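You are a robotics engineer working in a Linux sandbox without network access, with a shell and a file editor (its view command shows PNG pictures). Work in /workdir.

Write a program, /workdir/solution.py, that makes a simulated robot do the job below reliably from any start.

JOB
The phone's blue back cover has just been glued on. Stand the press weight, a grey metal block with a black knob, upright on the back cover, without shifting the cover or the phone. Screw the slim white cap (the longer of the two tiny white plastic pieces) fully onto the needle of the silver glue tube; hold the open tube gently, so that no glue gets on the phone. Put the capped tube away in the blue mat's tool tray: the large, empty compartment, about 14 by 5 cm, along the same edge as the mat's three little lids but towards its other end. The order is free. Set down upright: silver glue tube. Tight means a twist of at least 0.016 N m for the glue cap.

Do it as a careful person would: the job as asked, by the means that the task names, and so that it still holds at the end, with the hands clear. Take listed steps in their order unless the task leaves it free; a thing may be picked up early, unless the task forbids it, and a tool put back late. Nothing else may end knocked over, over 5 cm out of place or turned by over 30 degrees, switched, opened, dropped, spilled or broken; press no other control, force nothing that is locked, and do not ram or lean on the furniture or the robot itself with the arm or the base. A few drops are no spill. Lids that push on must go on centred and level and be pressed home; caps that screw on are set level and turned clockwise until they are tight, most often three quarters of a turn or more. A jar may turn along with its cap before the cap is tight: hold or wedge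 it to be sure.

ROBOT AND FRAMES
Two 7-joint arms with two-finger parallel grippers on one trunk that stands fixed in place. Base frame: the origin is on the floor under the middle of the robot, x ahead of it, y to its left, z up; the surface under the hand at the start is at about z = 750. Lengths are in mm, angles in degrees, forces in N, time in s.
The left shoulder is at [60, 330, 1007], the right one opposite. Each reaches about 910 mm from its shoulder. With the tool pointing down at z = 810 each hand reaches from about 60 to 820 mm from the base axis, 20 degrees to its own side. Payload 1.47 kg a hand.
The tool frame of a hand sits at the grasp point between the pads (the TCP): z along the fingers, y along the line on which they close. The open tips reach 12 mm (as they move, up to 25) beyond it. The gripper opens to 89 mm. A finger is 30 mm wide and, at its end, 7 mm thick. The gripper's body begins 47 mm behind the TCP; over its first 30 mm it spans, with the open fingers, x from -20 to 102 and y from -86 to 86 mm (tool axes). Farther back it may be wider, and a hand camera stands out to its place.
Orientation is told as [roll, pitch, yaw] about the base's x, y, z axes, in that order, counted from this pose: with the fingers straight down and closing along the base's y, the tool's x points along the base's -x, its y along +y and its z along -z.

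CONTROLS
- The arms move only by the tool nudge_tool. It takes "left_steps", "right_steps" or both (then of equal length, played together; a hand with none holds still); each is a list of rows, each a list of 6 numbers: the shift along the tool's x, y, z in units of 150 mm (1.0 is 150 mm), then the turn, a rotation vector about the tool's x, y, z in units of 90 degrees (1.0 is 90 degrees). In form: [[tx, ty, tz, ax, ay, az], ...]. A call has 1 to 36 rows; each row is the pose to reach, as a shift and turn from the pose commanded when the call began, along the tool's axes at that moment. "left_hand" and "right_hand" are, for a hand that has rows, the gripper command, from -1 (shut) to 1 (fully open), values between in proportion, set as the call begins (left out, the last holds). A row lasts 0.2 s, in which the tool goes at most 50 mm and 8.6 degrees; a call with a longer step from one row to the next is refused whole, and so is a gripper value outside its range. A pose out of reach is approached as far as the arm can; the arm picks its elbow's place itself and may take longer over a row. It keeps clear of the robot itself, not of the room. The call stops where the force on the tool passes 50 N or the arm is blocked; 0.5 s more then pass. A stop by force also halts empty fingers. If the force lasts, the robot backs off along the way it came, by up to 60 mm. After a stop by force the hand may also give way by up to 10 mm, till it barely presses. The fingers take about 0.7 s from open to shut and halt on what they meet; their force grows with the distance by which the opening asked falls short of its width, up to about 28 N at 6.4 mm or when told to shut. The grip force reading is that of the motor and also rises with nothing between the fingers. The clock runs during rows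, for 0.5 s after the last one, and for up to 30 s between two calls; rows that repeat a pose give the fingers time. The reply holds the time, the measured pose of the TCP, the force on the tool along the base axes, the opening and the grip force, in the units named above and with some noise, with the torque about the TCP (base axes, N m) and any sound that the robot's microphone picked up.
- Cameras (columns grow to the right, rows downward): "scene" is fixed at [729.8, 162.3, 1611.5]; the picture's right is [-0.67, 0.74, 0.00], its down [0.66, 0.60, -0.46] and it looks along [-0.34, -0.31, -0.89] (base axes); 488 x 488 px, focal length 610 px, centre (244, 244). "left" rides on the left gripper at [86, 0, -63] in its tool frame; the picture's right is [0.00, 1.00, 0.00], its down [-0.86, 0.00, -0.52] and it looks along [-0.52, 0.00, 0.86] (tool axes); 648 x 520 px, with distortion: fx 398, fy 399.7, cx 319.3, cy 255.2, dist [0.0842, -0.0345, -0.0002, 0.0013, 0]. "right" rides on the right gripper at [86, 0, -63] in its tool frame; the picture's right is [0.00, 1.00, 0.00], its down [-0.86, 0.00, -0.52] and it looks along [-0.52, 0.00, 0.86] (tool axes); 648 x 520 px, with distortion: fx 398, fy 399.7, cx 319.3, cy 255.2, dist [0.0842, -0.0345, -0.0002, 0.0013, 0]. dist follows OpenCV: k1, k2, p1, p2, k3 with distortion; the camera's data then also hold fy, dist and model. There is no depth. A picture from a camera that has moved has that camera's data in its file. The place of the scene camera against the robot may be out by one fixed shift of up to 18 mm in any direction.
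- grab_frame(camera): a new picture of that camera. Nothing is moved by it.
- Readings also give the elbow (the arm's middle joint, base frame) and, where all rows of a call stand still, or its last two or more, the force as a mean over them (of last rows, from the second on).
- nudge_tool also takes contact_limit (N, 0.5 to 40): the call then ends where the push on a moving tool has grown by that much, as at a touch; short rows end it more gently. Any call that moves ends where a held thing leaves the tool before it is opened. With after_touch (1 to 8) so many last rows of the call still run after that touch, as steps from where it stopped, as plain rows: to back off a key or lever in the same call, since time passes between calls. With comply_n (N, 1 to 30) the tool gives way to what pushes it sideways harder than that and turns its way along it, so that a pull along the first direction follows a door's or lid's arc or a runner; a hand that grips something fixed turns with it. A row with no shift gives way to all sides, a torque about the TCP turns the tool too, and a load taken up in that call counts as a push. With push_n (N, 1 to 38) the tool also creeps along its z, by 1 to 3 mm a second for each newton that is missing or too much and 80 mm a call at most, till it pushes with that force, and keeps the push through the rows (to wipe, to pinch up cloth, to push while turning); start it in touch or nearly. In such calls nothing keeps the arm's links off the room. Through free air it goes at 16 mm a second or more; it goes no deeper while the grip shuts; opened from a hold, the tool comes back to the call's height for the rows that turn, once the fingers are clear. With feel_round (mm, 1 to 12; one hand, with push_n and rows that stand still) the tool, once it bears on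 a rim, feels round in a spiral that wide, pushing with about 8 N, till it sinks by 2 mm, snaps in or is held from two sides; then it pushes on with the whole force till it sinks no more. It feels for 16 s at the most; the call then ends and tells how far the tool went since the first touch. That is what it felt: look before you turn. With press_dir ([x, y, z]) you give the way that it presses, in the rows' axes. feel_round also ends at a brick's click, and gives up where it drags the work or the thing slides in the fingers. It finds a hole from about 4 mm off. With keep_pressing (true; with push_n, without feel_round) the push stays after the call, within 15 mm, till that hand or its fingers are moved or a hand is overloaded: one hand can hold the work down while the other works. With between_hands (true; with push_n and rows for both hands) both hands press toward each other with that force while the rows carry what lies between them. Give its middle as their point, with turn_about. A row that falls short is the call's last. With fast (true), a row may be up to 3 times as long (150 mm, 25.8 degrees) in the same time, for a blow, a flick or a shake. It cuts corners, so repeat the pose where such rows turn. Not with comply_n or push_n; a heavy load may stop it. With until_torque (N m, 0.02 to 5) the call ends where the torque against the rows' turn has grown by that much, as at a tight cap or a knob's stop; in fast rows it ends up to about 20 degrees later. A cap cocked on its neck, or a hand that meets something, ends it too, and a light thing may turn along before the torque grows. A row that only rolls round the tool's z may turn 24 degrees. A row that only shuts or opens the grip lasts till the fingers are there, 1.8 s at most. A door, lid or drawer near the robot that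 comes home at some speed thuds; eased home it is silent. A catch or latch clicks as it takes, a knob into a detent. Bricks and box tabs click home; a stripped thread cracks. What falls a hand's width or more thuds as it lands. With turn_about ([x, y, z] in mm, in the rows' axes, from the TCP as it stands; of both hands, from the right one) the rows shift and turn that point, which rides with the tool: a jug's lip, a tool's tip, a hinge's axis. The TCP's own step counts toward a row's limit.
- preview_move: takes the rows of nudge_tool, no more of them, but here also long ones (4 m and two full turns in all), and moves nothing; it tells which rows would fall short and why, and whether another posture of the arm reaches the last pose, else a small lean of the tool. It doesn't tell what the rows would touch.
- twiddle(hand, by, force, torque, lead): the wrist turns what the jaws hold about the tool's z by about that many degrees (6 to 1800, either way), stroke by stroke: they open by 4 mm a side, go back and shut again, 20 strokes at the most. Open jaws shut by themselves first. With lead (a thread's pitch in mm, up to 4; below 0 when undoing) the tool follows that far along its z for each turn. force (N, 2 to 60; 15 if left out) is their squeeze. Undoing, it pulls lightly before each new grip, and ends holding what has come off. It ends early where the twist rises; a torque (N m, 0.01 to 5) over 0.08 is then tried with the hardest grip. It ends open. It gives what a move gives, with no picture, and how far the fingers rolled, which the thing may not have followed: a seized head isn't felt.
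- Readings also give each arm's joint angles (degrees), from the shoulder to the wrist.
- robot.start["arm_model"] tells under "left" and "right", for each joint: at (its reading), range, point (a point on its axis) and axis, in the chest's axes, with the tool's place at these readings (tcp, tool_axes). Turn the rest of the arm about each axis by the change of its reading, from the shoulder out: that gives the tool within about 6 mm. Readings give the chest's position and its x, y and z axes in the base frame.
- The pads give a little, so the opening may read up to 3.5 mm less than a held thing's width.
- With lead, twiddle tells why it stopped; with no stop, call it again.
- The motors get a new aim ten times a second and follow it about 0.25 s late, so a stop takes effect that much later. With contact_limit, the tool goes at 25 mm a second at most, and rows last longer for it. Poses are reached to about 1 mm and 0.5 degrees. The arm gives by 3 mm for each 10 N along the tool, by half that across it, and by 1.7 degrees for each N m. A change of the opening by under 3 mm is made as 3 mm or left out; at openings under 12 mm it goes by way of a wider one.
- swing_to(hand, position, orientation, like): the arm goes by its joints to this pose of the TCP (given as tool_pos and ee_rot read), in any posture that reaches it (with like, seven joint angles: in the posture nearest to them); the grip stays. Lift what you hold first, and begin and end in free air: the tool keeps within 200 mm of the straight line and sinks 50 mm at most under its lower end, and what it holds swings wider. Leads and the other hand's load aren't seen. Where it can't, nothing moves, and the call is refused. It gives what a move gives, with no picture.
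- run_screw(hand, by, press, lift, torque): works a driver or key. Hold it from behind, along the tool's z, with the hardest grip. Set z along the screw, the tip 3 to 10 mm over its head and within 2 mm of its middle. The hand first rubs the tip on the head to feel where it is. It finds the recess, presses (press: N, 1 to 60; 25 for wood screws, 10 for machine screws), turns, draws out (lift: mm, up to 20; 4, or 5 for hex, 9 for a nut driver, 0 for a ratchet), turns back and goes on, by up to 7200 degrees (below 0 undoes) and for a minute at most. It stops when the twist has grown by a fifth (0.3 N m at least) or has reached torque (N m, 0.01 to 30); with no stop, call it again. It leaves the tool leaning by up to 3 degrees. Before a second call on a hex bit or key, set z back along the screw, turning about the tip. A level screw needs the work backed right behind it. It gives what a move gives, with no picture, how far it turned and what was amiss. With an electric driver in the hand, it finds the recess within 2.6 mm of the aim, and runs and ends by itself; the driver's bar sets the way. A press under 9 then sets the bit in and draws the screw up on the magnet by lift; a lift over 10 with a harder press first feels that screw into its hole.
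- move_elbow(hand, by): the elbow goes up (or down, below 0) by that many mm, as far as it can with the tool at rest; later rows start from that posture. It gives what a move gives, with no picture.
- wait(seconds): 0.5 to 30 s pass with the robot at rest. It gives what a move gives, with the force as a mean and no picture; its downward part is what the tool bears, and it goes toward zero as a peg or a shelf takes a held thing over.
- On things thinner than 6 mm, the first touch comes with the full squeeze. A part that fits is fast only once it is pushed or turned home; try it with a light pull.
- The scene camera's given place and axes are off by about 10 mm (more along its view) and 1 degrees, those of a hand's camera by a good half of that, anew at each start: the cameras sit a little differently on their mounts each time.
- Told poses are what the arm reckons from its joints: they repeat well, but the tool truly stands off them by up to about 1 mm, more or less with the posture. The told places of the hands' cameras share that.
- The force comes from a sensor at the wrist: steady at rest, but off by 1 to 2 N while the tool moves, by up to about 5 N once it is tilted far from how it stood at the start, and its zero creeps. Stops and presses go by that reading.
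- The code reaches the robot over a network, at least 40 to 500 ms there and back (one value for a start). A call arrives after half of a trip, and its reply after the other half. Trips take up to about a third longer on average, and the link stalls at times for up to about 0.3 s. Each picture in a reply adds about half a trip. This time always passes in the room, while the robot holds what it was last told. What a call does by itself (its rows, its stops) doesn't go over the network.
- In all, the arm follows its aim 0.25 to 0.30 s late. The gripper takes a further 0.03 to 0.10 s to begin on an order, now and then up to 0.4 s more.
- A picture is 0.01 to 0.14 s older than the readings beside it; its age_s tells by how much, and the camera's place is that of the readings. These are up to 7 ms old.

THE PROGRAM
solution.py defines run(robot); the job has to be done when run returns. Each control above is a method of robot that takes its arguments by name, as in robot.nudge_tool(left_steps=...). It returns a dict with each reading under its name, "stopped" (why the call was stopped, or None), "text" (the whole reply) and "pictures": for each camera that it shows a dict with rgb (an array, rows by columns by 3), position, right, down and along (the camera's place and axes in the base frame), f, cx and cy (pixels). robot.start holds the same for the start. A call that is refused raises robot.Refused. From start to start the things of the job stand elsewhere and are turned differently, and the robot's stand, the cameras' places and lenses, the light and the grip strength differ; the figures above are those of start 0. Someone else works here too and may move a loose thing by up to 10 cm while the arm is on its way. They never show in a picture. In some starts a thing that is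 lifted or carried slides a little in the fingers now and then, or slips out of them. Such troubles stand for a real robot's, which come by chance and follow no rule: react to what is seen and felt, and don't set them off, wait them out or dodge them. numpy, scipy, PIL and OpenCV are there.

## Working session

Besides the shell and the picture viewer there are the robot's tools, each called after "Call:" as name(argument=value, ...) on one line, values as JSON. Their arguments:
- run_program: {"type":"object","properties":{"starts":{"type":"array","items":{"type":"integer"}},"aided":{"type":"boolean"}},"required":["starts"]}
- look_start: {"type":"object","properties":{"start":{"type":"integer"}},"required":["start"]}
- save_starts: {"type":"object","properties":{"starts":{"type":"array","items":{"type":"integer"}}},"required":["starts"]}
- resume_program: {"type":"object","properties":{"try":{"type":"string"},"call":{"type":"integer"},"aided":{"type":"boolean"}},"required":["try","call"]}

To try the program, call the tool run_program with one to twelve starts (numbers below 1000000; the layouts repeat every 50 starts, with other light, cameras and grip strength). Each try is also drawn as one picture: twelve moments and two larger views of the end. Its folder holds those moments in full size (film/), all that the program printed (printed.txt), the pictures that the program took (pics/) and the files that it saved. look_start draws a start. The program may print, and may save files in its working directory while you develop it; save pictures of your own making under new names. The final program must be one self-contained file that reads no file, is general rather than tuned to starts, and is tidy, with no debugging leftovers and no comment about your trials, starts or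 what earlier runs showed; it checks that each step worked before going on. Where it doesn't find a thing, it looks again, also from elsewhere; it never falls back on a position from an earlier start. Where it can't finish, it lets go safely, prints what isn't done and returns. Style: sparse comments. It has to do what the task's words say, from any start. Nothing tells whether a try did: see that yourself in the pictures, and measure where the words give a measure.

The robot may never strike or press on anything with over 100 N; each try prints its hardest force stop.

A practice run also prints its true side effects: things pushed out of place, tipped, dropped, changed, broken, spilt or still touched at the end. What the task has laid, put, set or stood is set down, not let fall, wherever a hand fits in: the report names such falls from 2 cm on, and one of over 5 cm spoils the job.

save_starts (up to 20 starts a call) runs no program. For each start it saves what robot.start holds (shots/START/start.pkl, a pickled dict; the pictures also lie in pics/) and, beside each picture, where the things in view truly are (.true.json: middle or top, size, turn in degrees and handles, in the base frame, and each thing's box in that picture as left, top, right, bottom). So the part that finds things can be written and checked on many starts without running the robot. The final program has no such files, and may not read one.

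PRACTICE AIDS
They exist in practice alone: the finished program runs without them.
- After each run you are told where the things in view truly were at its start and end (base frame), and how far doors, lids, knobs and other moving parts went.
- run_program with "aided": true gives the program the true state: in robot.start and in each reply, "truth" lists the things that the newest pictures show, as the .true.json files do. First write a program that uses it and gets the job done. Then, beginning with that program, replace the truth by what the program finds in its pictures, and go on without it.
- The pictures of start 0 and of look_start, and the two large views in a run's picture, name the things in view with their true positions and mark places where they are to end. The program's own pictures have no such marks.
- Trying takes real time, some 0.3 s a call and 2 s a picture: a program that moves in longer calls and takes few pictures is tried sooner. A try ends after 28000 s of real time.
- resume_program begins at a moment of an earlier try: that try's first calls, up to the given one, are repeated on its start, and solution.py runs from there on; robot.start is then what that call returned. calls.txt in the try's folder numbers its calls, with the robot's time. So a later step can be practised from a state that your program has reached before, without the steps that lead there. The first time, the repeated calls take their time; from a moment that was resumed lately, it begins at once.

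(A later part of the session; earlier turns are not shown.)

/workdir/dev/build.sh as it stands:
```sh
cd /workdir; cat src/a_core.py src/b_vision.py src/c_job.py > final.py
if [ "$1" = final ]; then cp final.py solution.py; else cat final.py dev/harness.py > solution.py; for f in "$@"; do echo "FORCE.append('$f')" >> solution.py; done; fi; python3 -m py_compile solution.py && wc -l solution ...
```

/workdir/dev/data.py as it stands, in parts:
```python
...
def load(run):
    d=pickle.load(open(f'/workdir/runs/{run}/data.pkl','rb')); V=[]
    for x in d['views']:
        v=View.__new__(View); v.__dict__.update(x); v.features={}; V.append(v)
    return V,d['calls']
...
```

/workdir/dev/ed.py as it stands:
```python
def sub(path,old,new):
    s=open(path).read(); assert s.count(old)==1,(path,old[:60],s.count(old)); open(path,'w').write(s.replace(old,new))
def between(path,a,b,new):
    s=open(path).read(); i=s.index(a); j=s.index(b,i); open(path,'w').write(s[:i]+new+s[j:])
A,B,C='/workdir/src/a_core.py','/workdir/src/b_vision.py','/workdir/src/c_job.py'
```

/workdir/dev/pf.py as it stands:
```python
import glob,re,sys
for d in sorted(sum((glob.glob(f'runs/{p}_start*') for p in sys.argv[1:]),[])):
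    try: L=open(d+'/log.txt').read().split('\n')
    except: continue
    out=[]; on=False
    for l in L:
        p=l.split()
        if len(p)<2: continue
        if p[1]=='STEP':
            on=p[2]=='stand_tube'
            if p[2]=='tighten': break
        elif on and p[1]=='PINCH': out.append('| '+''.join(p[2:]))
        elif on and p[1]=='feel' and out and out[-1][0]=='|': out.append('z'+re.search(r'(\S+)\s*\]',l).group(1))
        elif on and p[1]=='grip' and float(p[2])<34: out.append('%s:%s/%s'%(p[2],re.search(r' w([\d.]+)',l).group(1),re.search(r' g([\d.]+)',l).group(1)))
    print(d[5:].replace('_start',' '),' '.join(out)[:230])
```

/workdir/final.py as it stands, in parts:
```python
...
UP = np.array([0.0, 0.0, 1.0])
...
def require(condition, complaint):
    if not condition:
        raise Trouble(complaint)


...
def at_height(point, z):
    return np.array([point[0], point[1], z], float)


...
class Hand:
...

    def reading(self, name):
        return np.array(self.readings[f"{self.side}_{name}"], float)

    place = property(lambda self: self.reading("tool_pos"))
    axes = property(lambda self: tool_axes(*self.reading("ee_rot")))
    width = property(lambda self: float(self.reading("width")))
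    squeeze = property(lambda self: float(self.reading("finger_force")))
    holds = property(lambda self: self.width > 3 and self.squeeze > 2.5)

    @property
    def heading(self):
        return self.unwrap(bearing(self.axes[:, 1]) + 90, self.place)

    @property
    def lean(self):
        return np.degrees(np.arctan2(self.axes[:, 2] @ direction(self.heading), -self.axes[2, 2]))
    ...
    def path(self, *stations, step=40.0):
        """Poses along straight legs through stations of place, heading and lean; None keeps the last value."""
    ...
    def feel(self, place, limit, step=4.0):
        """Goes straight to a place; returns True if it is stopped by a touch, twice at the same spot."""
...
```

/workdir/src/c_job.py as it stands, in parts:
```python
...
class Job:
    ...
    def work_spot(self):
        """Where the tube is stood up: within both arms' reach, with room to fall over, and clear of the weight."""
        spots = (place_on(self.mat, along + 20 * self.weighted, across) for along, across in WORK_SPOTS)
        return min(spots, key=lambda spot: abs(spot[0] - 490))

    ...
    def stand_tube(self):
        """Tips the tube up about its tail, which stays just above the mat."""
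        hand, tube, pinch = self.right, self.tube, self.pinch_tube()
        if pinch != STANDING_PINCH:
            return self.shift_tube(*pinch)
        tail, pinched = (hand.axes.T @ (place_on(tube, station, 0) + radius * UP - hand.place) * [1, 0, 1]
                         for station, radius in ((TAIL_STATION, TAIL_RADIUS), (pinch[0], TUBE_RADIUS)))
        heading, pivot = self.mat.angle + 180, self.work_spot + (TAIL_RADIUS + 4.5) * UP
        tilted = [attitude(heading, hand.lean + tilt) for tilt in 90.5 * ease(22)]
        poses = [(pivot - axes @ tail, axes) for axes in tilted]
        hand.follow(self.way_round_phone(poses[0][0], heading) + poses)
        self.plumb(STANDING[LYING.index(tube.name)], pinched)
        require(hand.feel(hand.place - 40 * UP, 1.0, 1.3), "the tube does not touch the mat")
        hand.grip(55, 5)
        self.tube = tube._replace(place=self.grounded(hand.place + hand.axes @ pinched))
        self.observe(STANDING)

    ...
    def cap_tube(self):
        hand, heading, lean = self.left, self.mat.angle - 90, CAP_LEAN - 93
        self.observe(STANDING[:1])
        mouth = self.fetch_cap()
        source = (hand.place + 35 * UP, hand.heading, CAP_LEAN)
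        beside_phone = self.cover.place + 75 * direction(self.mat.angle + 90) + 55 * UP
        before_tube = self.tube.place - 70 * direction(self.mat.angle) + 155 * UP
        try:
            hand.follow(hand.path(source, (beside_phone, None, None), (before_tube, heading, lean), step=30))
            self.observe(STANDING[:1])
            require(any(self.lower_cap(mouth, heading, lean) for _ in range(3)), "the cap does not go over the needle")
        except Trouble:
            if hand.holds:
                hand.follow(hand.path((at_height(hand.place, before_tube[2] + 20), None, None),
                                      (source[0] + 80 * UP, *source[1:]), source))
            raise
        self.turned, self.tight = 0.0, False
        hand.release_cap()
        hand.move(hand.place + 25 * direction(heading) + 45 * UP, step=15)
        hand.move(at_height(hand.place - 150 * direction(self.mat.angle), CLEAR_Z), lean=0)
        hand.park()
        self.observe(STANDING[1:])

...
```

Call:
run_program(starts=[86,84,79,52,53,54], aided=true)

```text
start 86: the program ran to its end; ended at 831 s after 510 calls; force stops 0; side effects: none; picture: runs/062_start86/film.png
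truly, at the start (base frame, mm): press weight middle [765.0, -217.0, 776.0], turned -115.0 degrees; phone back cover middle [534.0, -25.0, 762.0], turned -90.0 degrees; glue tube middle [551.0, -162.0, 766.0], turned 171.0 degrees; mat tool tray top [672.0, -187.0, 753.0], turned -90.0 degrees; screwdriver swivel cap middle [505.0, -336.0, 759.0], turned to 0.0 degrees (shut 0.0, open 360.0); precision screwdriver middle [570.0, -347.0, 757.0], turned 81.0 degrees; glue cap middle [533.0, 89.0, 757.0], turned -175.0 degrees; sensor ribbon middle [512.0, -68.0, 762.0]; opened phone middle [534.0, -25.0, 757.0], turned -83.0 degrees; paste jar lid middle [473.0, 250.0, 769.0], turned -90.0 degrees; battery charger middle [583.0, -547.0, 758.0], turned -90.0 degrees; solder paste jar middle [473.0, 250.0, 760.0], turned -90.0 degrees; stained wipe middle [508.0, 221.0, 754.0], its own corners [[513.0, 189.0, 750.0], [507.0, 182.0, 751.0], [500.0, 189.0, 752.0], [500.0, 198.0, 753.0]], 31% lying open; charger switch middle [556.0, -599.0, 769.0], slid to 0.0 (shut 0.0, open 10.0); silicone repair mat middle [560.0, -81.0, 754.0], turned -90.0 degrees; holder thumb screw middle [596.0, 232.0, 772.0], turned to 0.0 degrees (shut 0.0, open 360.0)
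truly, at the end (base frame, mm): press weight middle [532.0, -23.0, 788.0], turned -90.0 degrees; phone back cover middle [533.0, -25.0, 762.0], turned -90.0 degrees; glue tube middle [514.0, -198.0, 761.0], turned 2.0 degrees; mat tool tray top [673.0, -187.0, 753.0], turned -90.0 degrees; screwdriver swivel cap middle [505.0, -336.0, 759.0], turned to 0.0 degrees (shut 0.0, open 360.0); paste jar lid middle [473.0, 250.0, 769.0], turned -90.0 degrees; solder paste jar middle [473.0, 250.0, 760.0], turned -90.0 degrees; precision screwdriver middle [570.0, -347.0, 757.0], turned 81.0 degrees; stained wipe middle [508.0, 221.0, 754.0], its own corners [[513.0, 189.0, 750.0], [507.0, 182.0, 751.0], [500.0, 189.0, 752.0], [500.0, 198.0, 753.0]], 31% lying open; blue wire middle [411.0, 509.0, 706.0]; orange wire middle [398.0, 501.0, 695.0]; glue cap middle [512.0, -155.0, 770.0], turned 90.0 degrees; battery charger middle [583.0, -547.0, 758.0], turned -90.0 degrees; charger switch middle [556.0, -599.0, 769.0], slid to 0.0 (shut 0.0, open 10.0); heating plate middle [570.0, 600.0, 775.0], turned -90.0 degrees; sprung holder jaw middle [642.0, 222.0, 762.0], slid to -0.0 (shut 0.0, open 24.0)
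truly, parts that move: screwdriver swivel cap turns from 0 (shut) to 360 (open) degrees: 0 at the start, 0 to 0 on the way, 0 at the end; charger switch slides from 0 (shut) to 10 (open) mm: 0 at the start, 0 to 0 on the way, 0 at the end; holder thumb screw turns from 0 (shut) to 360 (open) degrees: 0 at the start, 0 to 0 on the way, 0 at the end; holder backstop slides from 0 (shut) to 20 (open) mm: 0 at the start, 0 to 0 on the way, 0 at the end; stripper switch slides from 0 (shut) to 8 (open) mm: 0 at the start, 0 to 0 on the way, 0 at the end; right mat lid turns from 0 (shut) to 150 (open) degrees: -0 at the start, -0 to -0 on the way, -0 at the end; middle mat lid turns from 0 (shut) to 150 (open) degrees: -0 at the start, -0 to -0 on the way, -0 at the end; left mat lid turns from 0 (shut) to 150 (open) degrees: -0 at the start, -0 to -0 on the way, -0 at the end
place_weight: the weight is not where it was looked for
place_weight: the right hand lost what it held
stow: the right hand lost what it held
stand_tube: the standing capped tube is not where it was looked for
stand_tube: the standing capped tube is not where it was looked for
stand_tube: the standing capped tube is not where it was looked for
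stand_tube: the standing capped tube is not where it was looked for
stand_tube: the standing capped tube is not where it was looked for
stand_tube: the tube does not touch the mat
stand_tube: the standing capped tube is not where it was looked for
stand_tube: the standing capped tube is not where it was looked for
stand_tube: the standing capped tube is not where it was looked for
stand_tube: the standing capped tube is not where it was looked for
Not done: the tube is not standing in the tray.

start 84: the program ran to its end; ended at 417 s after 228 calls; force stops 0; side effects: none; picture: runs/062_start84/film.png
truly, at the start (base frame, mm): press weight middle [715.0, 12.0, 776.0], turned -104.0 degrees; phone back cover middle [484.0, 75.0, 762.0], turned -90.0 degrees; glue tube middle [501.0, -62.0, 766.0], turned 171.0 degrees; mat tool tray top [622.0, -87.0, 753.0], turned -90.0 degrees; glue cap middle [483.0, 189.0, 757.0], turned -175.0 degrees; opened phone middle [484.0, 75.0, 757.0], turned -83.0 degrees; screwdriver swivel cap middle [455.0, -236.0, 759.0], turned to 0.0 degrees (shut 0.0, open 360.0); sensor ribbon middle [462.0, 32.0, 762.0]; paste jar lid middle [423.0, 350.0, 769.0], turned -90.0 degrees; precision screwdriver middle [520.0, -247.0, 757.0], turned 81.0 degrees; stained wipe middle [458.0, 321.0, 754.0], its own corners [[463.0, 289.0, 750.0], [457.0, 282.0, 751.0], [450.0, 289.0, 752.0], [450.0, 298.0, 753.0]], 31% lying open; metal opening pick middle [585.0, 155.0, 755.0], turned -90.0 degrees; dispensing tip middle [593.0, 201.0, 756.0], turned -144.0 degrees; solder paste jar middle [423.0, 350.0, 760.0], turned -90.0 degrees; holder thumb screw middle [546.0, 332.0, 772.0], turned to 0.0 degrees (shut 0.0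, open 360.0); silicone repair mat middle [510.0, 19.0, 754.0], turned -90.0 degrees
truly, at the end (base frame, mm): press weight middle [485.0, 77.0, 788.0], turned -93.0 degrees; phone back cover middle [484.0, 75.0, 762.0], turned -90.0 degrees; glue tube middle [624.0, -88.0, 806.0], turned 89.0 degrees; mat tool tray top [623.0, -87.0, 753.0], turned -90.0 degrees; paste jar lid middle [423.0, 350.0, 769.0], turned -90.0 degrees; solder paste jar middle [423.0, 350.0, 760.0], turned -90.0 degrees; stained wipe middle [458.0, 321.0, 754.0], its own corners [[463.0, 289.0, 750.0], [457.0, 282.0, 751.0], [450.0, 289.0, 752.0], [450.0, 298.0, 753.0]], 31% lying open; charger switch middle [506.0, -499.0, 769.0], slid to 0.0 (shut 0.0, open 10.0); battery charger middle [533.0, -447.0, 758.0], turned -90.0 degrees; screwdriver swivel cap middle [455.0, -236.0, 759.0], turned to 0.0 degrees (shut 0.0, open 360.0); precision screwdriver middle [520.0, -247.0, 757.0], turned 81.0 degrees; sprung holder jaw middle [592.0, 322.0, 762.0], slid to -0.0 (shut 0.0, open 24.0); circuit board holder middle [589.0, 325.0, 760.0], turned -102.0 degrees; glue stripper motor middle [651.0, 416.0, 774.0], turned 22.0 degrees; holder side jaw middle [643.0, 325.0, 762.0], slid to 0.0 (shut 0.0, open 16.0); spare battery middle [650.0, -445.0, 752.0], turned -87.0 degrees
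truly, parts that move: screwdriver swivel cap turns from 0 (shut) to 360 (open) degrees: 0 at the start, 0 to 0 on the way, 0 at the end; holder thumb screw turns from 0 (shut) to 360 (open) degrees: 0 at the start, 0 to 0 on the way, 0 at the end; holder backstop slides from 0 (shut) to 20 (open) mm: 0 at the start, 0 to 0 on the way, 0 at the end; sprung holder jaw slides from 0 (shut) to 24 (open) mm: -0 at the start, -0 to -0 on the way, -0 at the end; stripper switch slides from 0 (shut) to 8 (open) mm: 0 at the start, 0 to 0 on the way, 0 at the end; right mat lid turns from 0 (shut) to 150 (open) degrees: -0 at the start, -0 to -0 on the way, -0 at the end; middle mat lid turns from 0 (shut) to 150 (open) degrees: -0 at the start, -0 to -0 on the way, -0 at the end; left mat lid turns from 0 (shut) to 150 (open) degrees: -0 at the start, -0 to -0 on the way, -0 at the end
stand_tube: the right hand lost what it held
place_weight: the left hand lost what it held

start 79: the program ran to its end; ended at 331 s after 180 calls; force stops 0; side effects: none; picture: runs/062_start79/film.png
truly, at the start (base frame, mm): press weight middle [657.0, -190.0, 776.0], turned 96.0 degrees; phone back cover middle [434.0, 25.0, 762.0], turned -90.0 degrees; glue tube middle [451.0, -112.0, 766.0], turned 171.0 degrees; mat tool tray top [572.0, -137.0, 753.0], turned -90.0 degrees; glue cap middle [433.0, 139.0, 757.0], turned -175.0 degrees; holder thumb screw middle [496.0, 282.0, 772.0], turned to 0.0 degrees (shut 0.0, open 360.0); screwdriver swivel cap middle [405.0, -286.0, 759.0], turned to 0.0 degrees (shut 0.0, open 360.0); dispensing tip middle [543.0, 151.0, 756.0], turned -144.0 degrees; paste jar lid middle [373.0, 300.0, 769.0], turned -90.0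 degrees; stained wipe middle [408.0, 271.0, 754.0], its own corners [[413.0, 239.0, 750.0], [407.0, 232.0, 751.0], [400.0, 239.0, 752.0], [400.0, 248.0, 753.0]], 31% lying open; metal opening pick middle [535.0, 105.0, 755.0], turned -90.0 degrees; holder backstop middle [496.0, 282.0, 760.0], slid to 0.0 (shut 0.0, open 20.0); precision screwdriver middle [470.0, -297.0, 757.0], turned 81.0 degrees; sprung holder jaw middle [542.0, 272.0, 762.0], slid to -0.0 (shut 0.0, open 24.0); opened phone middle [434.0, 25.0, 757.0], turned -83.0 degrees; solder paste jar middle [373.0, 300.0, 760.0], turned -90.0 degrees
truly, at the end (base frame, mm): press weight middle [432.0, 25.0, 788.0], turned 98.0 degrees; phone back cover middle [434.0, 25.0, 762.0], turned -90.0 degrees; glue tube middle [571.0, -135.0, 806.0], turned 91.0 degrees; mat tool tray top [573.0, -137.0, 753.0], turned -90.0 degrees; paste jar lid middle [373.0, 300.0, 769.0], turned -90.0 degrees; solder paste jar middle [373.0, 300.0, 760.0], turned -90.0 degrees; screwdriver swivel cap middle [405.0, -286.0, 759.0], turned to 0.0 degrees (shut 0.0, open 360.0); precision screwdriver middle [470.0, -297.0, 757.0], turned 81.0 degrees; stained wipe middle [408.0, 271.0, 754.0], its own corners [[413.0, 239.0, 750.0], [407.0, 232.0, 751.0], [400.0, 239.0, 752.0], [400.0, 248.0, 753.0]], 31% lying open; battery charger middle [483.0, -497.0, 758.0], turned -90.0 degrees; charger switch middle [456.0, -549.0, 769.0], slid to 0.0 (shut 0.0, open 10.0); glue stripper motor middle [601.0, 366.0, 774.0], turned 22.0 degrees; circuit board holder middle [539.0, 275.0, 760.0], turned -102.0 degrees; stripper rod middle [628.0, 299.0, 773.0], turned to 0.0 degrees (shut 0.0, open 360.0); glue cap middle [571.0, -135.0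, 850.0], turned -179.0 degrees; spare battery middle [600.0, -495.0, 752.0], turned -87.0 degrees
truly, parts that move: holder thumb screw turns from 0 (shut) to 360 (open) degrees: 0 at the start, 0 to 0 on the way, 0 at the end; screwdriver swivel cap turns from 0 (shut) to 360 (open) degrees: 0 at the start, 0 to 0 on the way, 0 at the end; holder backstop slides from 0 (shut) to 20 (open) mm: 0 at the start, 0 to 0 on the way, 0 at the end; sprung holder jaw slides from 0 (shut) to 24 (open) mm: -0 at the start, -0 to -0 on the way, -0 at the end; stripper switch slides from 0 (shut) to 8 (open) mm: 0 at the start, 0 to 0 on the way, 0 at the end; holder side jaw slides from 0 (shut) to 16 (open) mm: 0 at the start, 0 to 0 on the way, 0 at the end; stripper rod turns from 0 (shut) to 360 (open) degrees: 0 at the start, 0 to 0 on the way, 0 at the end; charger switch slides from 0 (shut) to 10 (open) mm: 0 at the start, 0 to 0 on the way, 0 at the end

start 52: the program ran to its end; ended at 335 s after 198 calls; force stops 0; side effects: none; picture: runs/062_start52/film.png
truly, at the start (base frame, mm): press weight middle [659.0, -167.0, 776.0], turned -76.0 degrees; phone back cover middle [434.0, 25.0, 762.0], turned -90.0 degrees; glue tube middle [451.0, -112.0, 766.0], turned 171.0 degrees; mat tool tray top [572.0, -137.0, 753.0], turned -90.0 degrees; glue cap middle [433.0, 139.0, 757.0], turned -175.0 degrees; screwdriver swivel cap middle [405.0, -286.0, 759.0], turned to 0.0 degrees (shut 0.0, open 360.0); dispensing tip middle [543.0, 151.0, 756.0], turned -144.0 degrees; precision screwdriver middle [470.0, -297.0, 757.0], turned 81.0 degrees; metal opening pick middle [535.0, 105.0, 755.0], turned -90.0 degrees; holder thumb screw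 middle [496.0, 282.0, 772.0], turned to 0.0 degrees (shut 0.0, open 360.0); opened phone middle [434.0, 25.0, 757.0], turned -83.0 degrees; stained wipe middle [408.0, 271.0, 754.0], its own corners [[413.0, 239.0, 750.0], [407.0, 232.0, 751.0], [400.0, 239.0, 752.0], [400.0, 248.0, 753.0]], 31% lying open; paste jar lid middle [373.0, 300.0, 769.0], turned -90.0 degrees; holder backstop middle [496.0, 282.0, 760.0], slid to 0.0 (shut 0.0, open 20.0); left mat lid middle [585.0, 158.0, 759.0], turned to -0.0 degrees (shut 0.0, open 150.0); middle mat lid middle [585.0, 116.0, 759.0], turned to -0.0 degrees (shut 0.0, open 150.0)
truly, at the end (base frame, mm): press weight middle [434.0, 27.0, 788.0], turned -85.0 degrees; phone back cover middle [434.0, 25.0, 762.0], turned -90.0 degrees; glue tube middle [574.0, -136.0, 806.0], turned 89.0 degrees; mat tool tray top [573.0, -137.0, 753.0], turned -90.0 degrees; paste jar lid middle [373.0, 300.0, 769.0], turned -90.0 degrees; solder paste jar middle [373.0, 300.0, 760.0], turned -90.0 degrees; screwdriver swivel cap middle [405.0, -286.0, 759.0], turned to 0.0 degrees (shut 0.0, open 360.0); precision screwdriver middle [470.0, -297.0, 757.0], turned 81.0 degrees; stained wipe middle [408.0, 271.0, 754.0], its own corners [[413.0, 239.0, 750.0], [407.0, 232.0, 751.0], [400.0, 239.0, 752.0], [400.0, 248.0, 753.0]], 31% lying open; battery charger middle [483.0, -497.0, 758.0], turned -90.0 degrees; charger switch middle [456.0, -549.0, 769.0], slid to 0.0 (shut 0.0, open 10.0); sprung holder jaw middle [542.0, 272.0, 762.0], slid to -0.0 (shut 0.0, open 24.0); glue stripper motor middle [601.0, 366.0, 774.0], turned 22.0 degrees; circuit board holder middle [539.0, 275.0, 760.0], turned -102.0 degrees; purple wire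 middle [306.0, 421.0, 713.0]; holder side jaw middle [593.0, 275.0, 762.0], slid to 0.0 (shut 0.0, open 16.0)
truly, parts that move: screwdriver swivel cap turns from 0 (shut) to 360 (open) degrees: 0 at the start, 0 to 0 on the way, 0 at the end; holder thumb screw turns from 0 (shut) to 360 (open) degrees: 0 at the start, 0 to 0 on the way, 0 at the end; holder backstop slides from 0 (shut) to 20 (open) mm: 0 at the start, 0 to 0 on the way, 0 at the end; left mat lid turns from 0 (shut) to 150 (open) degrees: -0 at the start, -0 to -0 on the way, -0 at the end; middle mat lid turns from 0 (shut) to 150 (open) degrees: -0 at the start, -0 to -0 on the way, -0 at the end; stripper switch slides from 0 (shut) to 8 (open) mm: 0 at the start, 0 to 0 on the way, 0 at the end; sprung holder jaw slides from 0 (shut) to 24 (open) mm: -0 at the start, -0 to -0 on the way, -0 at the end; holder side jaw slides from 0 (shut) to 16 (open) mm: 0 at the start, 0 to 0 on the way, 0 at the end
stand_tube: the lying open tube is not where it was looked for

start 53: the program ran to its end; ended at 362 s after 195 calls; force stops 0; side effects: none; picture: runs/062_start53/film.png
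truly, at the start (base frame, mm): press weight middle [820.0, -4.0, 776.0], turned -93.0 degrees; phone back cover middle [434.0, 75.0, 762.0], turned -90.0 degrees; glue tube middle [451.0, -62.0, 766.0], turned 171.0 degrees; mat tool tray top [572.0, -87.0, 753.0], turned -90.0 degrees; glue cap middle [433.0, 189.0, 757.0], turned -175.0 degrees; opened phone middle [434.0, 75.0, 757.0], turned -83.0 degrees; dispensing tip middle [543.0, 201.0, 756.0], turned -144.0 degrees; metal opening pick middle [535.0, 155.0, 755.0], turned -90.0 degrees; holder thumb screw middle [496.0, 332.0, 772.0], turned to 0.0 degrees (shut 0.0, open 360.0); stained wipe middle [408.0, 321.0, 754.0], its own corners [[413.0, 289.0, 750.0], [407.0, 282.0, 751.0], [400.0, 289.0, 752.0], [400.0, 298.0, 753.0]], 31% lying open; paste jar lid middle [373.0, 350.0, 769.0], turned -90.0 degrees; sensor ribbon middle [412.0, 32.0, 762.0]; holder backstop middle [496.0, 332.0, 760.0], slid to 0.0 (shut 0.0, open 20.0); left mat lid middle [585.0, 208.0, 759.0], turned to -0.0 degrees (shut 0.0, open 150.0); solder paste jar middle [373.0, 350.0, 760.0], turned -90.0 degrees; middle mat lid middle [585.0, 166.0, 759.0], turned to -0.0 degrees (shut 0.0, open 150.0)
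truly, at the end (base frame, mm): press weight middle [433.0, 78.0, 788.0], turned -94.0 degrees; phone back cover middle [434.0, 75.0, 762.0], turned -90.0 degrees; glue tube middle [574.0, -85.0, 806.0], turned 88.0 degrees; mat tool tray top [573.0, -87.0, 753.0], turned -90.0 degrees; paste jar lid middle [373.0, 350.0, 769.0], turned -90.0 degrees; solder paste jar middle [373.0, 350.0, 760.0], turned -90.0 degrees; stained wipe middle [408.0, 321.0, 754.0], its own corners [[413.0, 289.0, 750.0], [407.0, 282.0, 751.0], [400.0, 289.0, 752.0], [400.0, 298.0, 753.0]], 31% lying open; battery charger middle [483.0, -447.0, 758.0], turned -90.0 degrees; charger switch middle [456.0, -499.0, 769.0], slid to 0.0 (shut 0.0, open 10.0); screwdriver swivel cap middle [405.0, -236.0, 759.0], turned to 0.0 degrees (shut 0.0, open 360.0); precision screwdriver middle [470.0, -247.0, 757.0], turned 81.0 degrees; circuit board holder middle [539.0, 325.0, 760.0], turned -102.0 degrees; glue stripper motor middle [601.0, 416.0, 774.0], turned 22.0 degrees; stripper rod middle [628.0, 349.0, 773.0], turned to 0.0 degrees (shut 0.0, open 360.0); spare battery middle [600.0, -445.0, 752.0], turned -87.0 degrees; left mat lid middle [585.0, 208.0, 759.0], turned to -0.0 degrees (shut 0.0, open 150.0)
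truly, parts that move: holder thumb screw turns from 0 (shut) to 360 (open) degrees: 0 at the start, 0 to 0 on the way, 0 at the end; holder backstop slides from 0 (shut) to 20 (open) mm: 0 at the start, 0 to 0 on the way, 0 at the end; left mat lid turns from 0 (shut) to 150 (open) degrees: -0 at the start, -0 to -0 on the way, -0 at the end; middle mat lid turns from 0 (shut) to 150 (open) degrees: -0 at the start, -0 to -0 on the way, -0 at the end; stripper switch slides from 0 (shut) to 8 (open) mm: 0 at the start, 0 to 0 on the way, 0 at the end; sprung holder jaw slides from 0 (shut) to 24 (open) mm: -0 at the start, -0 to -0 on the way, -0 at the end; holder side jaw slides from 0 (shut) to 16 (open) mm: 0 at the start, 0 to 0 on the way, 0 at the end; stripper rod turns from 0 (shut) to 360 (open) degrees: 0 at the start, 0 to 0 on the way, 0 at the end
stand_tube: the right hand lost what it held

start 54: the program ran to its end; ended at 313 s after 181 calls; force stops 0; side effects: none; picture: runs/062_start54/film.png
truly, at the start (base frame, mm): press weight middle [757.0, 54.0, 776.0], turned 80.0 degrees; phone back cover middle [534.0, 25.0, 762.0], turned -90.0 degrees; glue tube middle [551.0, -112.0, 766.0], turned 171.0 degrees; mat tool tray top [672.0, -137.0, 753.0], turned -90.0 degrees; glue cap middle [533.0, 139.0, 757.0], turned -175.0 degrees; screwdriver swivel cap middle [505.0, -286.0, 759.0], turned to 0.0 degrees (shut 0.0, open 360.0); opened phone middle [534.0, 25.0, 757.0], turned -83.0 degrees; paste jar lid middle [473.0, 300.0, 769.0], turned -90.0 degrees; sensor ribbon middle [512.0, -18.0, 762.0]; stained wipe middle [508.0, 271.0, 754.0], its own corners [[513.0, 239.0, 750.0], [507.0, 232.0, 751.0], [500.0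, 239.0, 752.0], [500.0, 248.0, 753.0]], 31% lying open; precision screwdriver middle [570.0, -297.0, 757.0], turned 81.0 degrees; solder paste jar middle [473.0, 300.0, 760.0], turned -90.0 degrees; holder thumb screw middle [596.0, 282.0, 772.0], turned to 0.0 degrees (shut 0.0, open 360.0); metal opening pick middle [635.0, 105.0, 755.0], turned -90.0 degrees; dispensing tip middle [643.0, 151.0, 756.0], turned -144.0 degrees; silicone repair mat middle [560.0, -31.0, 754.0], turned -90.0 degrees
truly, at the end (base frame, mm): press weight middle [531.0, 27.0, 788.0], turned 83.0 degrees; phone back cover middle [534.0, 25.0, 762.0], turned -90.0 degrees; glue tube middle [671.0, -133.0, 806.0], turned 90.0 degrees; mat tool tray top [673.0, -137.0, 753.0], turned -90.0 degrees; paste jar lid middle [473.0, 300.0, 769.0], turned -90.0 degrees; solder paste jar middle [473.0, 300.0, 760.0], turned -90.0 degrees; screwdriver swivel cap middle [505.0, -286.0, 759.0], turned to 0.0 degrees (shut 0.0, open 360.0); stained wipe middle [508.0, 271.0, 754.0], its own corners [[513.0, 239.0, 750.0], [507.0, 232.0, 751.0], [500.0, 239.0, 752.0], [500.0, 248.0, 753.0]], 31% lying open; purple wire middle [406.0, 421.0, 713.0]; precision screwdriver middle [570.0, -297.0, 757.0], turned 81.0 degrees; battery charger middle [583.0, -497.0, 758.0], turned -90.0 degrees; charger switch middle [556.0, -549.0, 769.0], slid to 0.0 (shut 0.0, open 10.0); sprung holder jaw middle [642.0, 272.0, 762.0], slid to -0.0 (shut 0.0, open 24.0); circuit board holder middle [639.0, 275.0, 760.0], turned -102.0 degrees; glue cap middle [671.0, -133.0, 850.0], turned -180.0 degrees; spare battery middle [700.0, -495.0, 752.0], turned -87.0 degrees
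truly, parts that move: screwdriver swivel cap turns from 0 (shut) to 360 (open) degrees: 0 at the start, 0 to 0 on the way, 0 at the end; holder thumb screw turns from 0 (shut) to 360 (open) degrees: 0 at the start, 0 to 0 on the way, 0 at the end; holder backstop slides from 0 (shut) to 20 (open) mm: 0 at the start, 0 to 0 on the way, 0 at the end; stripper switch slides from 0 (shut) to 8 (open) mm: 0 at the start, 0 to 0 on the way, 0 at the end; sprung holder jaw slides from 0 (shut) to 24 (open) mm: -0 at the start, -0 to -0 on the way, -0 at the end; charger switch slides from 0 (shut) to 10 (open) mm: 0 at the start, 0 to 0 on the way, 0 at the end; right mat lid turns from 0 (shut) to 150 (open) degrees: -0 at the start, -0 to -0 on the way, -0 at the end; middle mat lid turns from 0 (shut) to 150 (open) degrees: -0 at the start, -0 to -0 on the way, -0 at the end
```

```bash
cd /workdir && python3 dev/sm.py 062; python3 dev/pf.py 062
```

```text
52: find_ {[451, -112, 766] y171 t90} stand <47 (20, 0, -12)> <47 the lying open tube is not where it was looked for> find_ {[358, -150, 766] y-171 t90} stand <68 (20, 0, -12)> t(-1.4|t2) cap_t tight R360 place stow z873.3 
    335 END [434, 27, 788] y-85 t1 [434, 25, 762] y-90 t1 [574, -136, 806] y89 t0 [574, -136, 850] y179 t0
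53: find_ {[451, -62, 766] y171 t90} stand <50 (20, 0, -12)> <59 the right hand lost what it held> find_ {[497, -72, 766] y179 t90} stand <80 (20, 0, -12)> t(-1.|t1) cap_t tight R359 place stow z873.5 
    362 END [433, 78, 788] y-94 t1 [434, 75, 762] y-90 t1 [574, -85, 806] y88 t0 [574, -85, 850] y180 t0
54: find_ {[551, -112, 766] y171 t90} stand <45 (20, 0, -12)> t(-0.2|t0) cap_t tight R360 R540 place stow z873. 
    312 END [531, 27, 788] y83 t1 [534, 25, 762] y-90 t1 [671, -133, 806] y90 t0 [671, -133, 850] y-180 t0
79: find_ {[451, -112, 766] y171 t90} stand <50 (20, 0, -12)> t(-3.4|t3) t(-0.6|t0) cap_t tight R359 R536 place stow z872.3 
    331 END [432, 25, 788] y98 t1 [434, 25, 762] y-90 t1 [571, -135, 806] y91 t0 [571, -135, 850] y-179 t0
84: find_ {[501, -62, 766] y171 t90} stand <50 (20, 0, -12)> <62 the right hand lost what it held> find_ {[493, -67, 766] y180 t90} stand <85 (20, 0, -12)> t(-1.|t1) cap_t tight R360 place <297 the left hand lost what it held> place stow z872.9 
    417 END [485, 77, 788] y-93 t1 [484, 75, 762] y-90 t1 [624, -88, 806] y89 t0 [624, -88, 850] y179 t0
86: find_ {[551, -162, 766] y171 t90} stand <43 (20, 0, -12)> t(-0.2|t1) cap_t tight R360 place <210 the weight is not where it was looked for> place <234 the right hand lost what it held> place stow find_ {[507, -288, 762] y168 t78} stand <313 (10, 0, 5)> find_ {[517, -192, 761] y0 t79} stand <356 (20, 0, -12)> t(-11.4|t11) t(1.|t1) <383 the standing capped tube is not where it was looked for> find_ {[517, -195, 761] y0 t79} stand <404 (20, 0, -12)> t(-11.4|t12) t(0.2|t1) <433 the standing capped tube is not where it was looked for> find_ {[515, -195, 761] y0 t79} stand <454 (20, 0, -12)> t(-10.2|t11) t(1.|t1) <482 the standing capped tube is not where it was looked for> find_ {[516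, -194, 761] y0 t79} stand <504 (20, 0, -12)> t(-10.2|t12) t(-0.2|t1) <530 the standing capped tube is not where it was looked for> find_ {[515, -193, 761] y1 t79} stand <551 (20, 0, -12)> t(-20.2|t18) t(1.4|t1) <580 the standing capped tube is not where it was looked for> find_ {[516, -197, 761] y0 t79} stand <601 (20, 0, -12)> t(-1.|t3) <622 the tube does not touch the mat> find_ {[517, -188, 761] y0 t79} stand <642 (20, 0, -12)> t(-12.6|t12) t(1.8|t1) <668 the standing capped tube is not where it was looked for> find_ {[515, -197, 761] y2 t79} stand <688 (20, 0, -12)> t(-10.2|t11) t(1.4|t1) <717 the standing capped tube is not where it was looked for> find_ {[516, -193, 761] y0 t79} stand <737 (20, 0, -12)> t(-23.|t22) t(0.6|t1) <762 the standing capped tube is not where it was looked for> find_ {[ ... not where it was looked for> find_ {[514, -198, 761] y2 t79} 
    831 END [532, -23, 788] y-90 t1 [533, -25, 762] y-90 t1 [514, -198, 761] y2 t79 [512, -155, 770] y90 t79
062 52 | (20,0,-12) | (20,0,-12) z781. 29.7:31.7/4.5
062 53 | (20,0,-12) z781. 29.7:31.6/5.3 | (20,0,-12) z780.7 29.7:31.6/4.3
062 54 | (20,0,-12) z781.7 29.7:31.5/5.3
062 79 | (20,0,-12) z781.1 29.7:31.6/5.3
062 84 | (20,0,-12) z781.5 29.7:31.9/6.1 30.2:31.9/3.9 | (20,0,-12) z781.1 29.7:31.9/3.5
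062 86 | (20,0,-12) z781.6 29.7:31.6/5.1
```

```bash
cd /workdir && awk '$1>=350 && $1<=630' runs/062_start86/log.txt | grep -v "travel\|fit v\|STEP\|PINCH" | cut -c1-130 | head -60; echo; for r in 056_start79 051_start74 051_start76; do echo $r; grep -A4 "tilt" runs/$r/log.txt | grep "tilt\|feel\|TROUBLE" | cut -c1-120; done
```

```text
359   feel False r [ 516.4 -174.9  781. ] h91 l-12 w45.6 g0.1 F[ 0.2 -0.8 -0.2] j6 44
361   grip 27.0 r [ 516.  -174.3  781.3] h91 l-12 w31.6 g10.5 F[ 0.2 -0.5  0. ] j6 44
367   tilt [-11.4   0. ] [516, -242, 814] y0 t11
370   tilt [1. 0.] [516, -247, 814] y0 t1
376   feel True r [ 516.4 -262.8  828.5] h90 l66 w31.6 g9.5 F[-1.8  1.   1.5] j6 70
378   grip 55.0 r [ 516.4 -262.8  828.5] h90 l66 w54.3 g0.1 F[-1.9  0.9  1.1] j6 70
383   TROUBLE the standing capped tube is not where it was looked for
385   grip 72.3 r [ 531.8 -341.5  838.3] h99 l75 w72.4 g0.1 F[-1.7  0.8  1.4] j6 92
407   feel False r [ 515.9 -175.9  781.2] h91 l-12 w46.4 g0.0 F[ 0.2 -0.5  0.1] j6 43
408   grip 27.0 r [ 515.6 -176.2  781.1] h91 l-12 w31.6 g10.0 F[ 0.2 -0.8  0. ] j6 43
409   grip 34.7 r [ 515.6 -176.2  781. ] h91 l-12 w34.3 g0.0 F[ 0.1 -0.8 -0.1] j6 43
410   grip 25.7 r [ 515.6 -176.3  781.2] h91 l-12 w31.6 g13.5 F[ 0.1 -0.8 -0.1] j6 43
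417   tilt [-11.4   0.4] [516, -243, 814] y0 t12
420   tilt [0.2 0.2] [516, -247, 815] y0 t1
425   feel True r [ 516.4 -262.8  828.8] h90 l66 w31.6 g13.0 F[-1.6  1.1  1.7] j6 70
427   grip 55.0 r [ 516.4 -262.8  828.9] h90 l66 w55.1 g0.0 F[-1.7  1.   0.8] j6 70
433   TROUBLE the standing capped tube is not where it was looked for
435   grip 73.1 r [ 531.  -341.5  839.4] h99 l75 w73.2 g0.0 F[-1.8  0.7  1.6] j6 92
457   feel False r [ 514.7 -177.2  780.7] h91 l-12 w46.4 g0.0 F[ 0.  -0.8  0.2] j6 43
460   grip 27.0 r [ 514.7 -177.2  781.1] h91 l-12 w31.6 g10.3 F[ 0.1 -0.8  0.2] j6 43
466   tilt [-10.2   0.4] [516, -243, 812] y0 t11
469   tilt [1.  0.4] [516, -247, 814] y0 t1
474   feel True r [ 516.1 -263.   827.7] h90 l67 w31.6 g10.3 F[-2.1  1.   1.4] j6 74
476   grip 55.0 r [ 516.1 -263.   827.7] h90 l67 w55.6 g0.1 F[-2.   0.9  1.2] j6 74
482   TROUBLE the standing capped tube is not where it was looked for
485   grip 73.6 r [ 531.6 -343.2  839.5] h99 l75 w73.7 g0.0 F[-1.5  0.5  1.7] j6 93
507   feel False r [ 514.  -176.5  780.7] h91 l-12 w46.4 g0.1 F[-0.5 -0.9  0.1] j6 43
509   grip 27.0 r [ 514.5 -176.8  781.2] h91 l-12 w31.6 g10.3 F[-0.1 -0.6  0.2] j6 43
515   tilt [-10.2   0.2] [517, -243, 813] y0 t12
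518   tilt [-0.2 -0.1] [517, -247, 814] y0 t1
523   feel True r [ 516.3 -262.5  828. ] h90 l67 w31.6 g9.9 F[-1.9  1.   1.5] j6 71
525   grip 55.0 r [ 517.2 -263.3  828. ] h90 l67 w54.3 g0.1 F[-1.9  0.6  1.4] j6 70
530   TROUBLE the standing capped tube is not where it was looked for
532   grip 72.3 r [ 532.5 -341.2  839.2] h99 l75 w72.4 g0.1 F[-1.8  0.4  1.7] j6 92
554   feel False r [ 513.5 -176.4  781.1] h92 l-12 w45.6 g0.1 F[ 0.5 -0.9  0.1] j6 43
556   grip 27.0 r [ 513.6 -176.3  781.1] h92 l-12 w31.6 g9.9 F[ 0.6 -1.1  0.6] j6 43
557   grip 34.6 r [ 513.6 -176.3  781.1] h92 l-12 w34.8 g0.1 F[ 0.3 -1.   0.2] j6 43
558   grip 25.6 r [ 513.6 -176.3  781.3] h92 l-12 w31.6 g13.4 F[ 0.4 -1.   0.1] j6 43
564   tilt [-20.2 180.1] [516, -243, 813] y0 t18
567   tilt [1.4 0. ] [516, -249, 812] y0 t1
572   feel True r [ 516.4 -263.1  830. ] h90 l59 w31.6 g12.9 F[-1.8  0.6  2.1] j6 65
574   grip 55.0 r [ 516.4 -263.1  830. ] h90 l59 w55.1 g0.0 F[-2.   0.7  1.2] j6 65
580   TROUBLE the standing capped tube is not where it was looked for
582   grip 73.1 r [ 531.7 -342.2  839.4] h99 l75 w73.2 g0.0 F[-1.4  0.2  1.7] j6 92
604   feel False r [ 514.4 -180.3  781.3] h91 l-12 w45.9 g0.1 F[ 0.  -0.9  0. ] j6 43
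606   grip 27.0 r [ 514.9 -179.5  782. ] h91 l-12 w31.6 g10.4 F[ 0.2 -0.9  0. ] j6 43
612   tilt [-1.   0.2] [517, -239, 805] y0 t3
622   feel False r [ 516.3 -264.7  790.6] h90 l78 w26.7 g0.1 F[-1.8  0.8  1.6] j6 76
622   TROUBLE the tube does not touch the mat
624   grip 44.7 r [ 516.3 -264.7  790.6] h90 l78 w44.8 g0.0 F[-1.7  0.8  1.7] j6 76

056_start79
63   tilt [ -0.6 180.2] [496, -191, 828] y-180 t0
72   feel True r [ 496.2 -206.5  824.9] h90 l78 w32.0 g3.3 F[0.4 0.1 0.4] j6 74
403   tilt [-10.2   0.3] [494, -185, 830] y0 t11
406   tilt [1.  0.4] [494, -189, 827] y0 t1
415   feel True r [ 494.7 -205.8  827.4] h90 l68 w31.6 g10.1 F[0.2 0.1 0. ] j6 67
051_start74
61   tilt [ -0.2 180.1] [488, -172, 824] y-180 t1
70   feel True r [ 488.  -187.9  824.9] h90 l79 w31.6 g7.0 F[-0.4  0.2 -0.5] j6 79
398   tilt [-10.2   0.2] [488, -168, 826] y0 t12
401   tilt [-0.2  0.2] [488, -171, 822] y0 t1
408   feel True r [ 487.6 -187.7  826.1] h90 l67 w30.4 g10.3 F[-0.2  0.6  0. ] j6 70
565   tilt [ -0.2 180.3] [488, -174, 826] y-180 t1
574   feel True r [ 487.9 -189.3  823.3] h90 l79 w30.4 g12.9 F[-0.6  0.4  0.2] j6 76
740   tilt [-10.2   0.2] [489, -168, 828] y0 t11
744   tilt [1.  0.2] [489, -172, 823] y1 t1
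751   feel True r [ 488.7 -188.3  826.9] h90 l67 w30.4 g10.6 F[-0.4  0.8  0.1] j6 67
902   tilt [  1.4 180.3] [488, -173, 826] y-180 t0
905   tilt [ -0.6 180.2] [488, -172, 827] y-180 t2
914   feel True r [ 488.4 -187.8  823.7] h90 l81 w30.4 g10.7 F[-0.4  1.3 -0.2] j6 81
051_start76
79   tilt [  0.2 179.5] [488, -226, 825] y179 t1
87   feel True r [ 486.1 -241.4  824.6] h90 l79 w31.2 g7.9 F[0.4 0.  0.6] j6 92
408   tilt [-9.   0.1] [487, -221, 828] y0 t11
412   tilt [1.  0.1] [487, -224, 825] y0 t2
419   feel True r [ 485.8 -241.7  825.3] h90 l69 w31.7 g12.9 F[0.7 0.4 0.3] j6 78
459   tilt [-11.4  -0.2] [487, -220, 828] y0 t11
463   tilt [ 0.6 -0.1] [487, -225, 824] y0 t2
470   feel True r [ 485.2 -241.4  825. ] h90 l67 w31.9 g10.4 F[0.5 0.1 0.9] j6 76
616   tilt [ -0.2 180.1] [487, -225, 828] y180 t0
625   feel True r [ 485.4 -240.8  821.8] h90 l78 w31.7 g11.0 F[ 0.5 -0.1  1.1] j6 86
786   tilt [-11.    0.2] [486, -220, 828] y0 t11
789   tilt [1.8 0.3] [486, -224, 824] y1 t1
797   feel True r [ 485.  -241.   825.9] h90 l67 w31.7 g13.1 F[ 0.3 -0.2  0.8] j6 77
944   tilt [ -0.6 180.3] [487, -225, 827] y-180 t1
952   feel True r [ 485.6 -240.9  823.5] h90 l78 w31.2 g13.0 F[ 0.6 -0.2  1.2] j6 86
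```

```bash
cd /workdir && cat dev/data.py | head -30; python3 - <<'E'
import sys; sys.path.insert(0,'dev')
from data import *
for run in ('062_start86','056_start79','056_start86','051_start76'):
    V,C=load(run); print(run)
    for i,v in enumerate(V):
        m=v.meta; t=m['truth'].get('glue tube')
        if m['side']=='right' and 26<m['width']<33 and m['place'][2]>800:
            lean=np.degrees(np.arccos(-m['axes'][2,2]))
            print(i,m['place'].round(1),'l%.1f'%lean,t['centre'],t['yaw'],t['tilt'],m['truth'].get('glue cap',{}).get('centre'))
E
```

```text
import pickle,glob,sys,os,numpy as np,cv2
exec(open('/workdir/src/a_core.py').read())
def load(run):
    d=pickle.load(open(f'/workdir/runs/{run}/data.pkl','rb')); V=[]
    for x in d['views']:
        v=View.__new__(View); v.__dict__.update(x); v.features={}; V.append(v)
    return V,d['calls']
def ortho(v,c,ang,half,res,axes=None):
    u,w=axes or (direction(ang),direction(ang-90))
    a=np.arange(-half[0],half[0]+1e-6,res); b=np.arange(-half[1],half[1]+1e-6,res)
    P=np.array(c,float)+a[None,:,None]*u+b[:,None,None]*w
    m=v.project(P).astype(np.float32); return cv2.remap(v.rgb,m[...,0],m[...,1],cv2.INTER_CUBIC)
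def grid(im,half,res,step):
    im=im.copy()
    for a in np.arange(-(half[0]//step)*step,half[0],step):
        x=int(round((a+half[0])/res)); im[::4,x]=(255,255,0) if a else (255,0,0); cv2.putText(im,'%d'%a,(x+1,10),0,0.33,(255,255,255))
    for b in np.arange(-(half[1]//step)*step,half[1],step):
        y=int(round((b+half[1])/res)); im[y,::4]=(255,255,0) if b else (255,0,0); cv2.putText(im,'%d'%b,(1,y-1),0,0.33,(255,255,255))
    return im
def sheet(ims,cols,out='/workdir/pics/m.png'):
    H=max(i.shape[0] for i in ims);W=max(i.shape[1] for i in ims); M=np.zeros(((len(ims)+cols-1)//cols*H,cols*W,3),np.uint8)
    for k,i in enumerate(ims): M[k//cols*H:k//cols*H+i.shape[0],k%cols*W:k%cols*W+i.shape[1]]=i
    cv2.imwrite(out,M[...,::-1])
062_start86
5 [ 516.7 -243.1  830.3] l78.5 [517.0, -229.0, 811.0] -180.0 1 [533.0, 89.0, 757.0]
47 [ 516.  -261.6  830.4] l78.2 [516.0, -242.0, 814.0] 0.0 11 [516.0, -250.0, 857.0]
48 [ 515.9 -262.5  835.4] l66.0 [516.0, -247.0, 814.0] 0.0 1 [516.0, -246.0, 859.0]
54 [ 515.8 -263.3  830.7] l78.5 [516.0, -243.0, 814.0] 0.0 12 [517.0, -252.0, 857.0]
55 [ 516.2 -262.9  835.8] l66.7 [516.0, -247.0, 815.0] 0.0 1 [517.0, -247.0, 859.0]
61 [ 515.6 -263.2  829. ] l78.1 [516.0, -243.0, 812.0] 0.0 11 [516.0, -252.0, 856.0]
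62 [ 516.  -263.   834.4] l67.4 [516.0, -247.0, 814.0] 0.0 1 [517.0, -247.0, 858.0]
68 [ 516.9 -263.1  829.3] l78.4 [517.0, -243.0, 813.0] 0.0 12 [517.0, -252.0, 856.0]
69 [ 516.4 -264.   834.6] l67.8 [517.0, -247.0, 814.0] 0.0 1 [517.0, -248.0, 859.0]
75 [ 516.  -263.2  829.1] l78.5 [516.0, -243.0, 813.0] 0.0 18 [517.0, -257.0, 855.0]
76 [ 516.1 -263.1  834.4] l59.1 [516.0, -249.0, 812.0] 0.0 1 [517.0, -248.0, 856.0]
82 [ 516.7 -264.2  830.3] l79.1 [517.0, -239.0, 805.0] 0.0 3 [516.0, -237.0, 850.0]
87 [ 516.4 -264.2  830.3] l78.5 [516.0, -244.0, 810.0] 2.0 12 [517.0, -254.0, 853.0]
88 [ 516.6 -264.2  834.8] l65.4 [517.0, -249.0, 811.0] 1.0 1 [517.0, -249.0, 855.0]
94 [ 516.  -263.2  830.1] l78.5 [516.0, -243.0, 814.0] 0.0 11 [516.0, -252.0, 857.0]
95 [ 516.4 -264.1  834.8] l67.6 [516.0, -247.0, 815.0] 0.0 1 [517.0, -248.0, 859.0]
101 [ 516.7 -263.7  830.9] l78.6 [517.0, -241.0, 812.0] 1.0 22 [517.0, -257.0, 853.0]
102 [ 516.7 -263.4  835.7] l56.1 [517.0, -250.0, 810.0] 2.0 1 [517.0, -249.0, 854.0]
108 [ 515.7 -263.8  829.3] l78.7 [516.0, -244.0, 808.0] 3.0 13 [516.0, -254.0, 851.0]
109 [ 515.9 -264.3  835. ] l65.7 [516.0, -250.0, 810.0] 3.0 0 [516.0, -250.0, 854.0]
056_start79
5 [ 496.  -206.6  847.1] l78.4 [496.0, -191.0, 828.0] -180.0 0 [433.0, 139.0, 757.0]
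42 [ 494.6 -205.4  847.6] l78.0 [494.0, -185.0, 830.0] 0.0 11 [494.0, -194.0, 873.0]
43 [ 494.2 -206.2  848.5] l67.4 [494.0, -189.0, 827.0] 0.0 1 [494.0, -190.0, 871.0]
056_start86
21 [ 508.2 -255.6  847.2] l78.4 [508.0, -235.0, 829.0] 0.0 12 [533.0, 89.0, 757.0]
22 [ 508.1 -256.3  847.4] l67.2 [508.0, -240.0, 826.0] 1.0 1 [533.0, 89.0, 757.0]
051_start76
8 [ 485.9 -241.   844.2] l78.5 [488.0, -226.0, 825.0] 179.0 1 [483.0, 89.0, 757.0]
45 [ 486.1 -241.2  844.4] l78.5 [487.0, -221.0, 828.0] 0.0 11 [487.0, -229.0, 872.0]
46 [ 485.8 -242.1  843.8] l68.6 [487.0, -224.0, 825.0] 0.0 2 [487.0, -225.0, 869.0]
52 [ 485.9 -241.6  842.7] l78.6 [487.0, -220.0, 828.0] 0.0 11 [486.0, -229.0, 871.0]
53 [ 485.7 -242.   842.5] l66.7 [487.0, -225.0, 824.0] 0.0 2 [486.0, -224.0, 868.0]
69 [ 485.8 -240.9  843.8] l78.4 [487.0, -225.0, 828.0] 180.0 0 [487.0, -225.0, 872.0]
85 [ 485.3 -241.3  843.8] l78.3 [486.0, -220.0, 828.0] 0.0 11 [485.0, -229.0, 871.0]
86 [ 485.3 -241.4  844.2] l66.9 [486.0, -224.0, 824.0] 1.0 1 [485.0, -224.0, 868.0]
102 [ 485.9 -240.9  844.1] l78.3 [487.0, -225.0, 827.0] -180.0 1 [486.0, -225.0, 871.0]
```

```bash
cd /workdir && python3 - <<'E'
import sys; sys.path.insert(0,'dev')
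from ed import *
sub(C,'along + 20 * self.weighted','along + 8 * self.weighted')
sub(C,'''        require(hand.feel(hand.place - 40 * UP, 1.0, 1.3), "the tube does not touch the mat")
''','''        if hand.holds:
            require(hand.feel(at_height(hand.place, poses[-1][0][2] - 16), 1.0, 1.3), "the tube does not touch the mat")
''')
sub(A,'self.squeeze > 2.5','self.squeeze > 1.2')
E
bash dev/build.sh drop0.1 drop0.3 drop0.2
```

```text
975 solution.py
```

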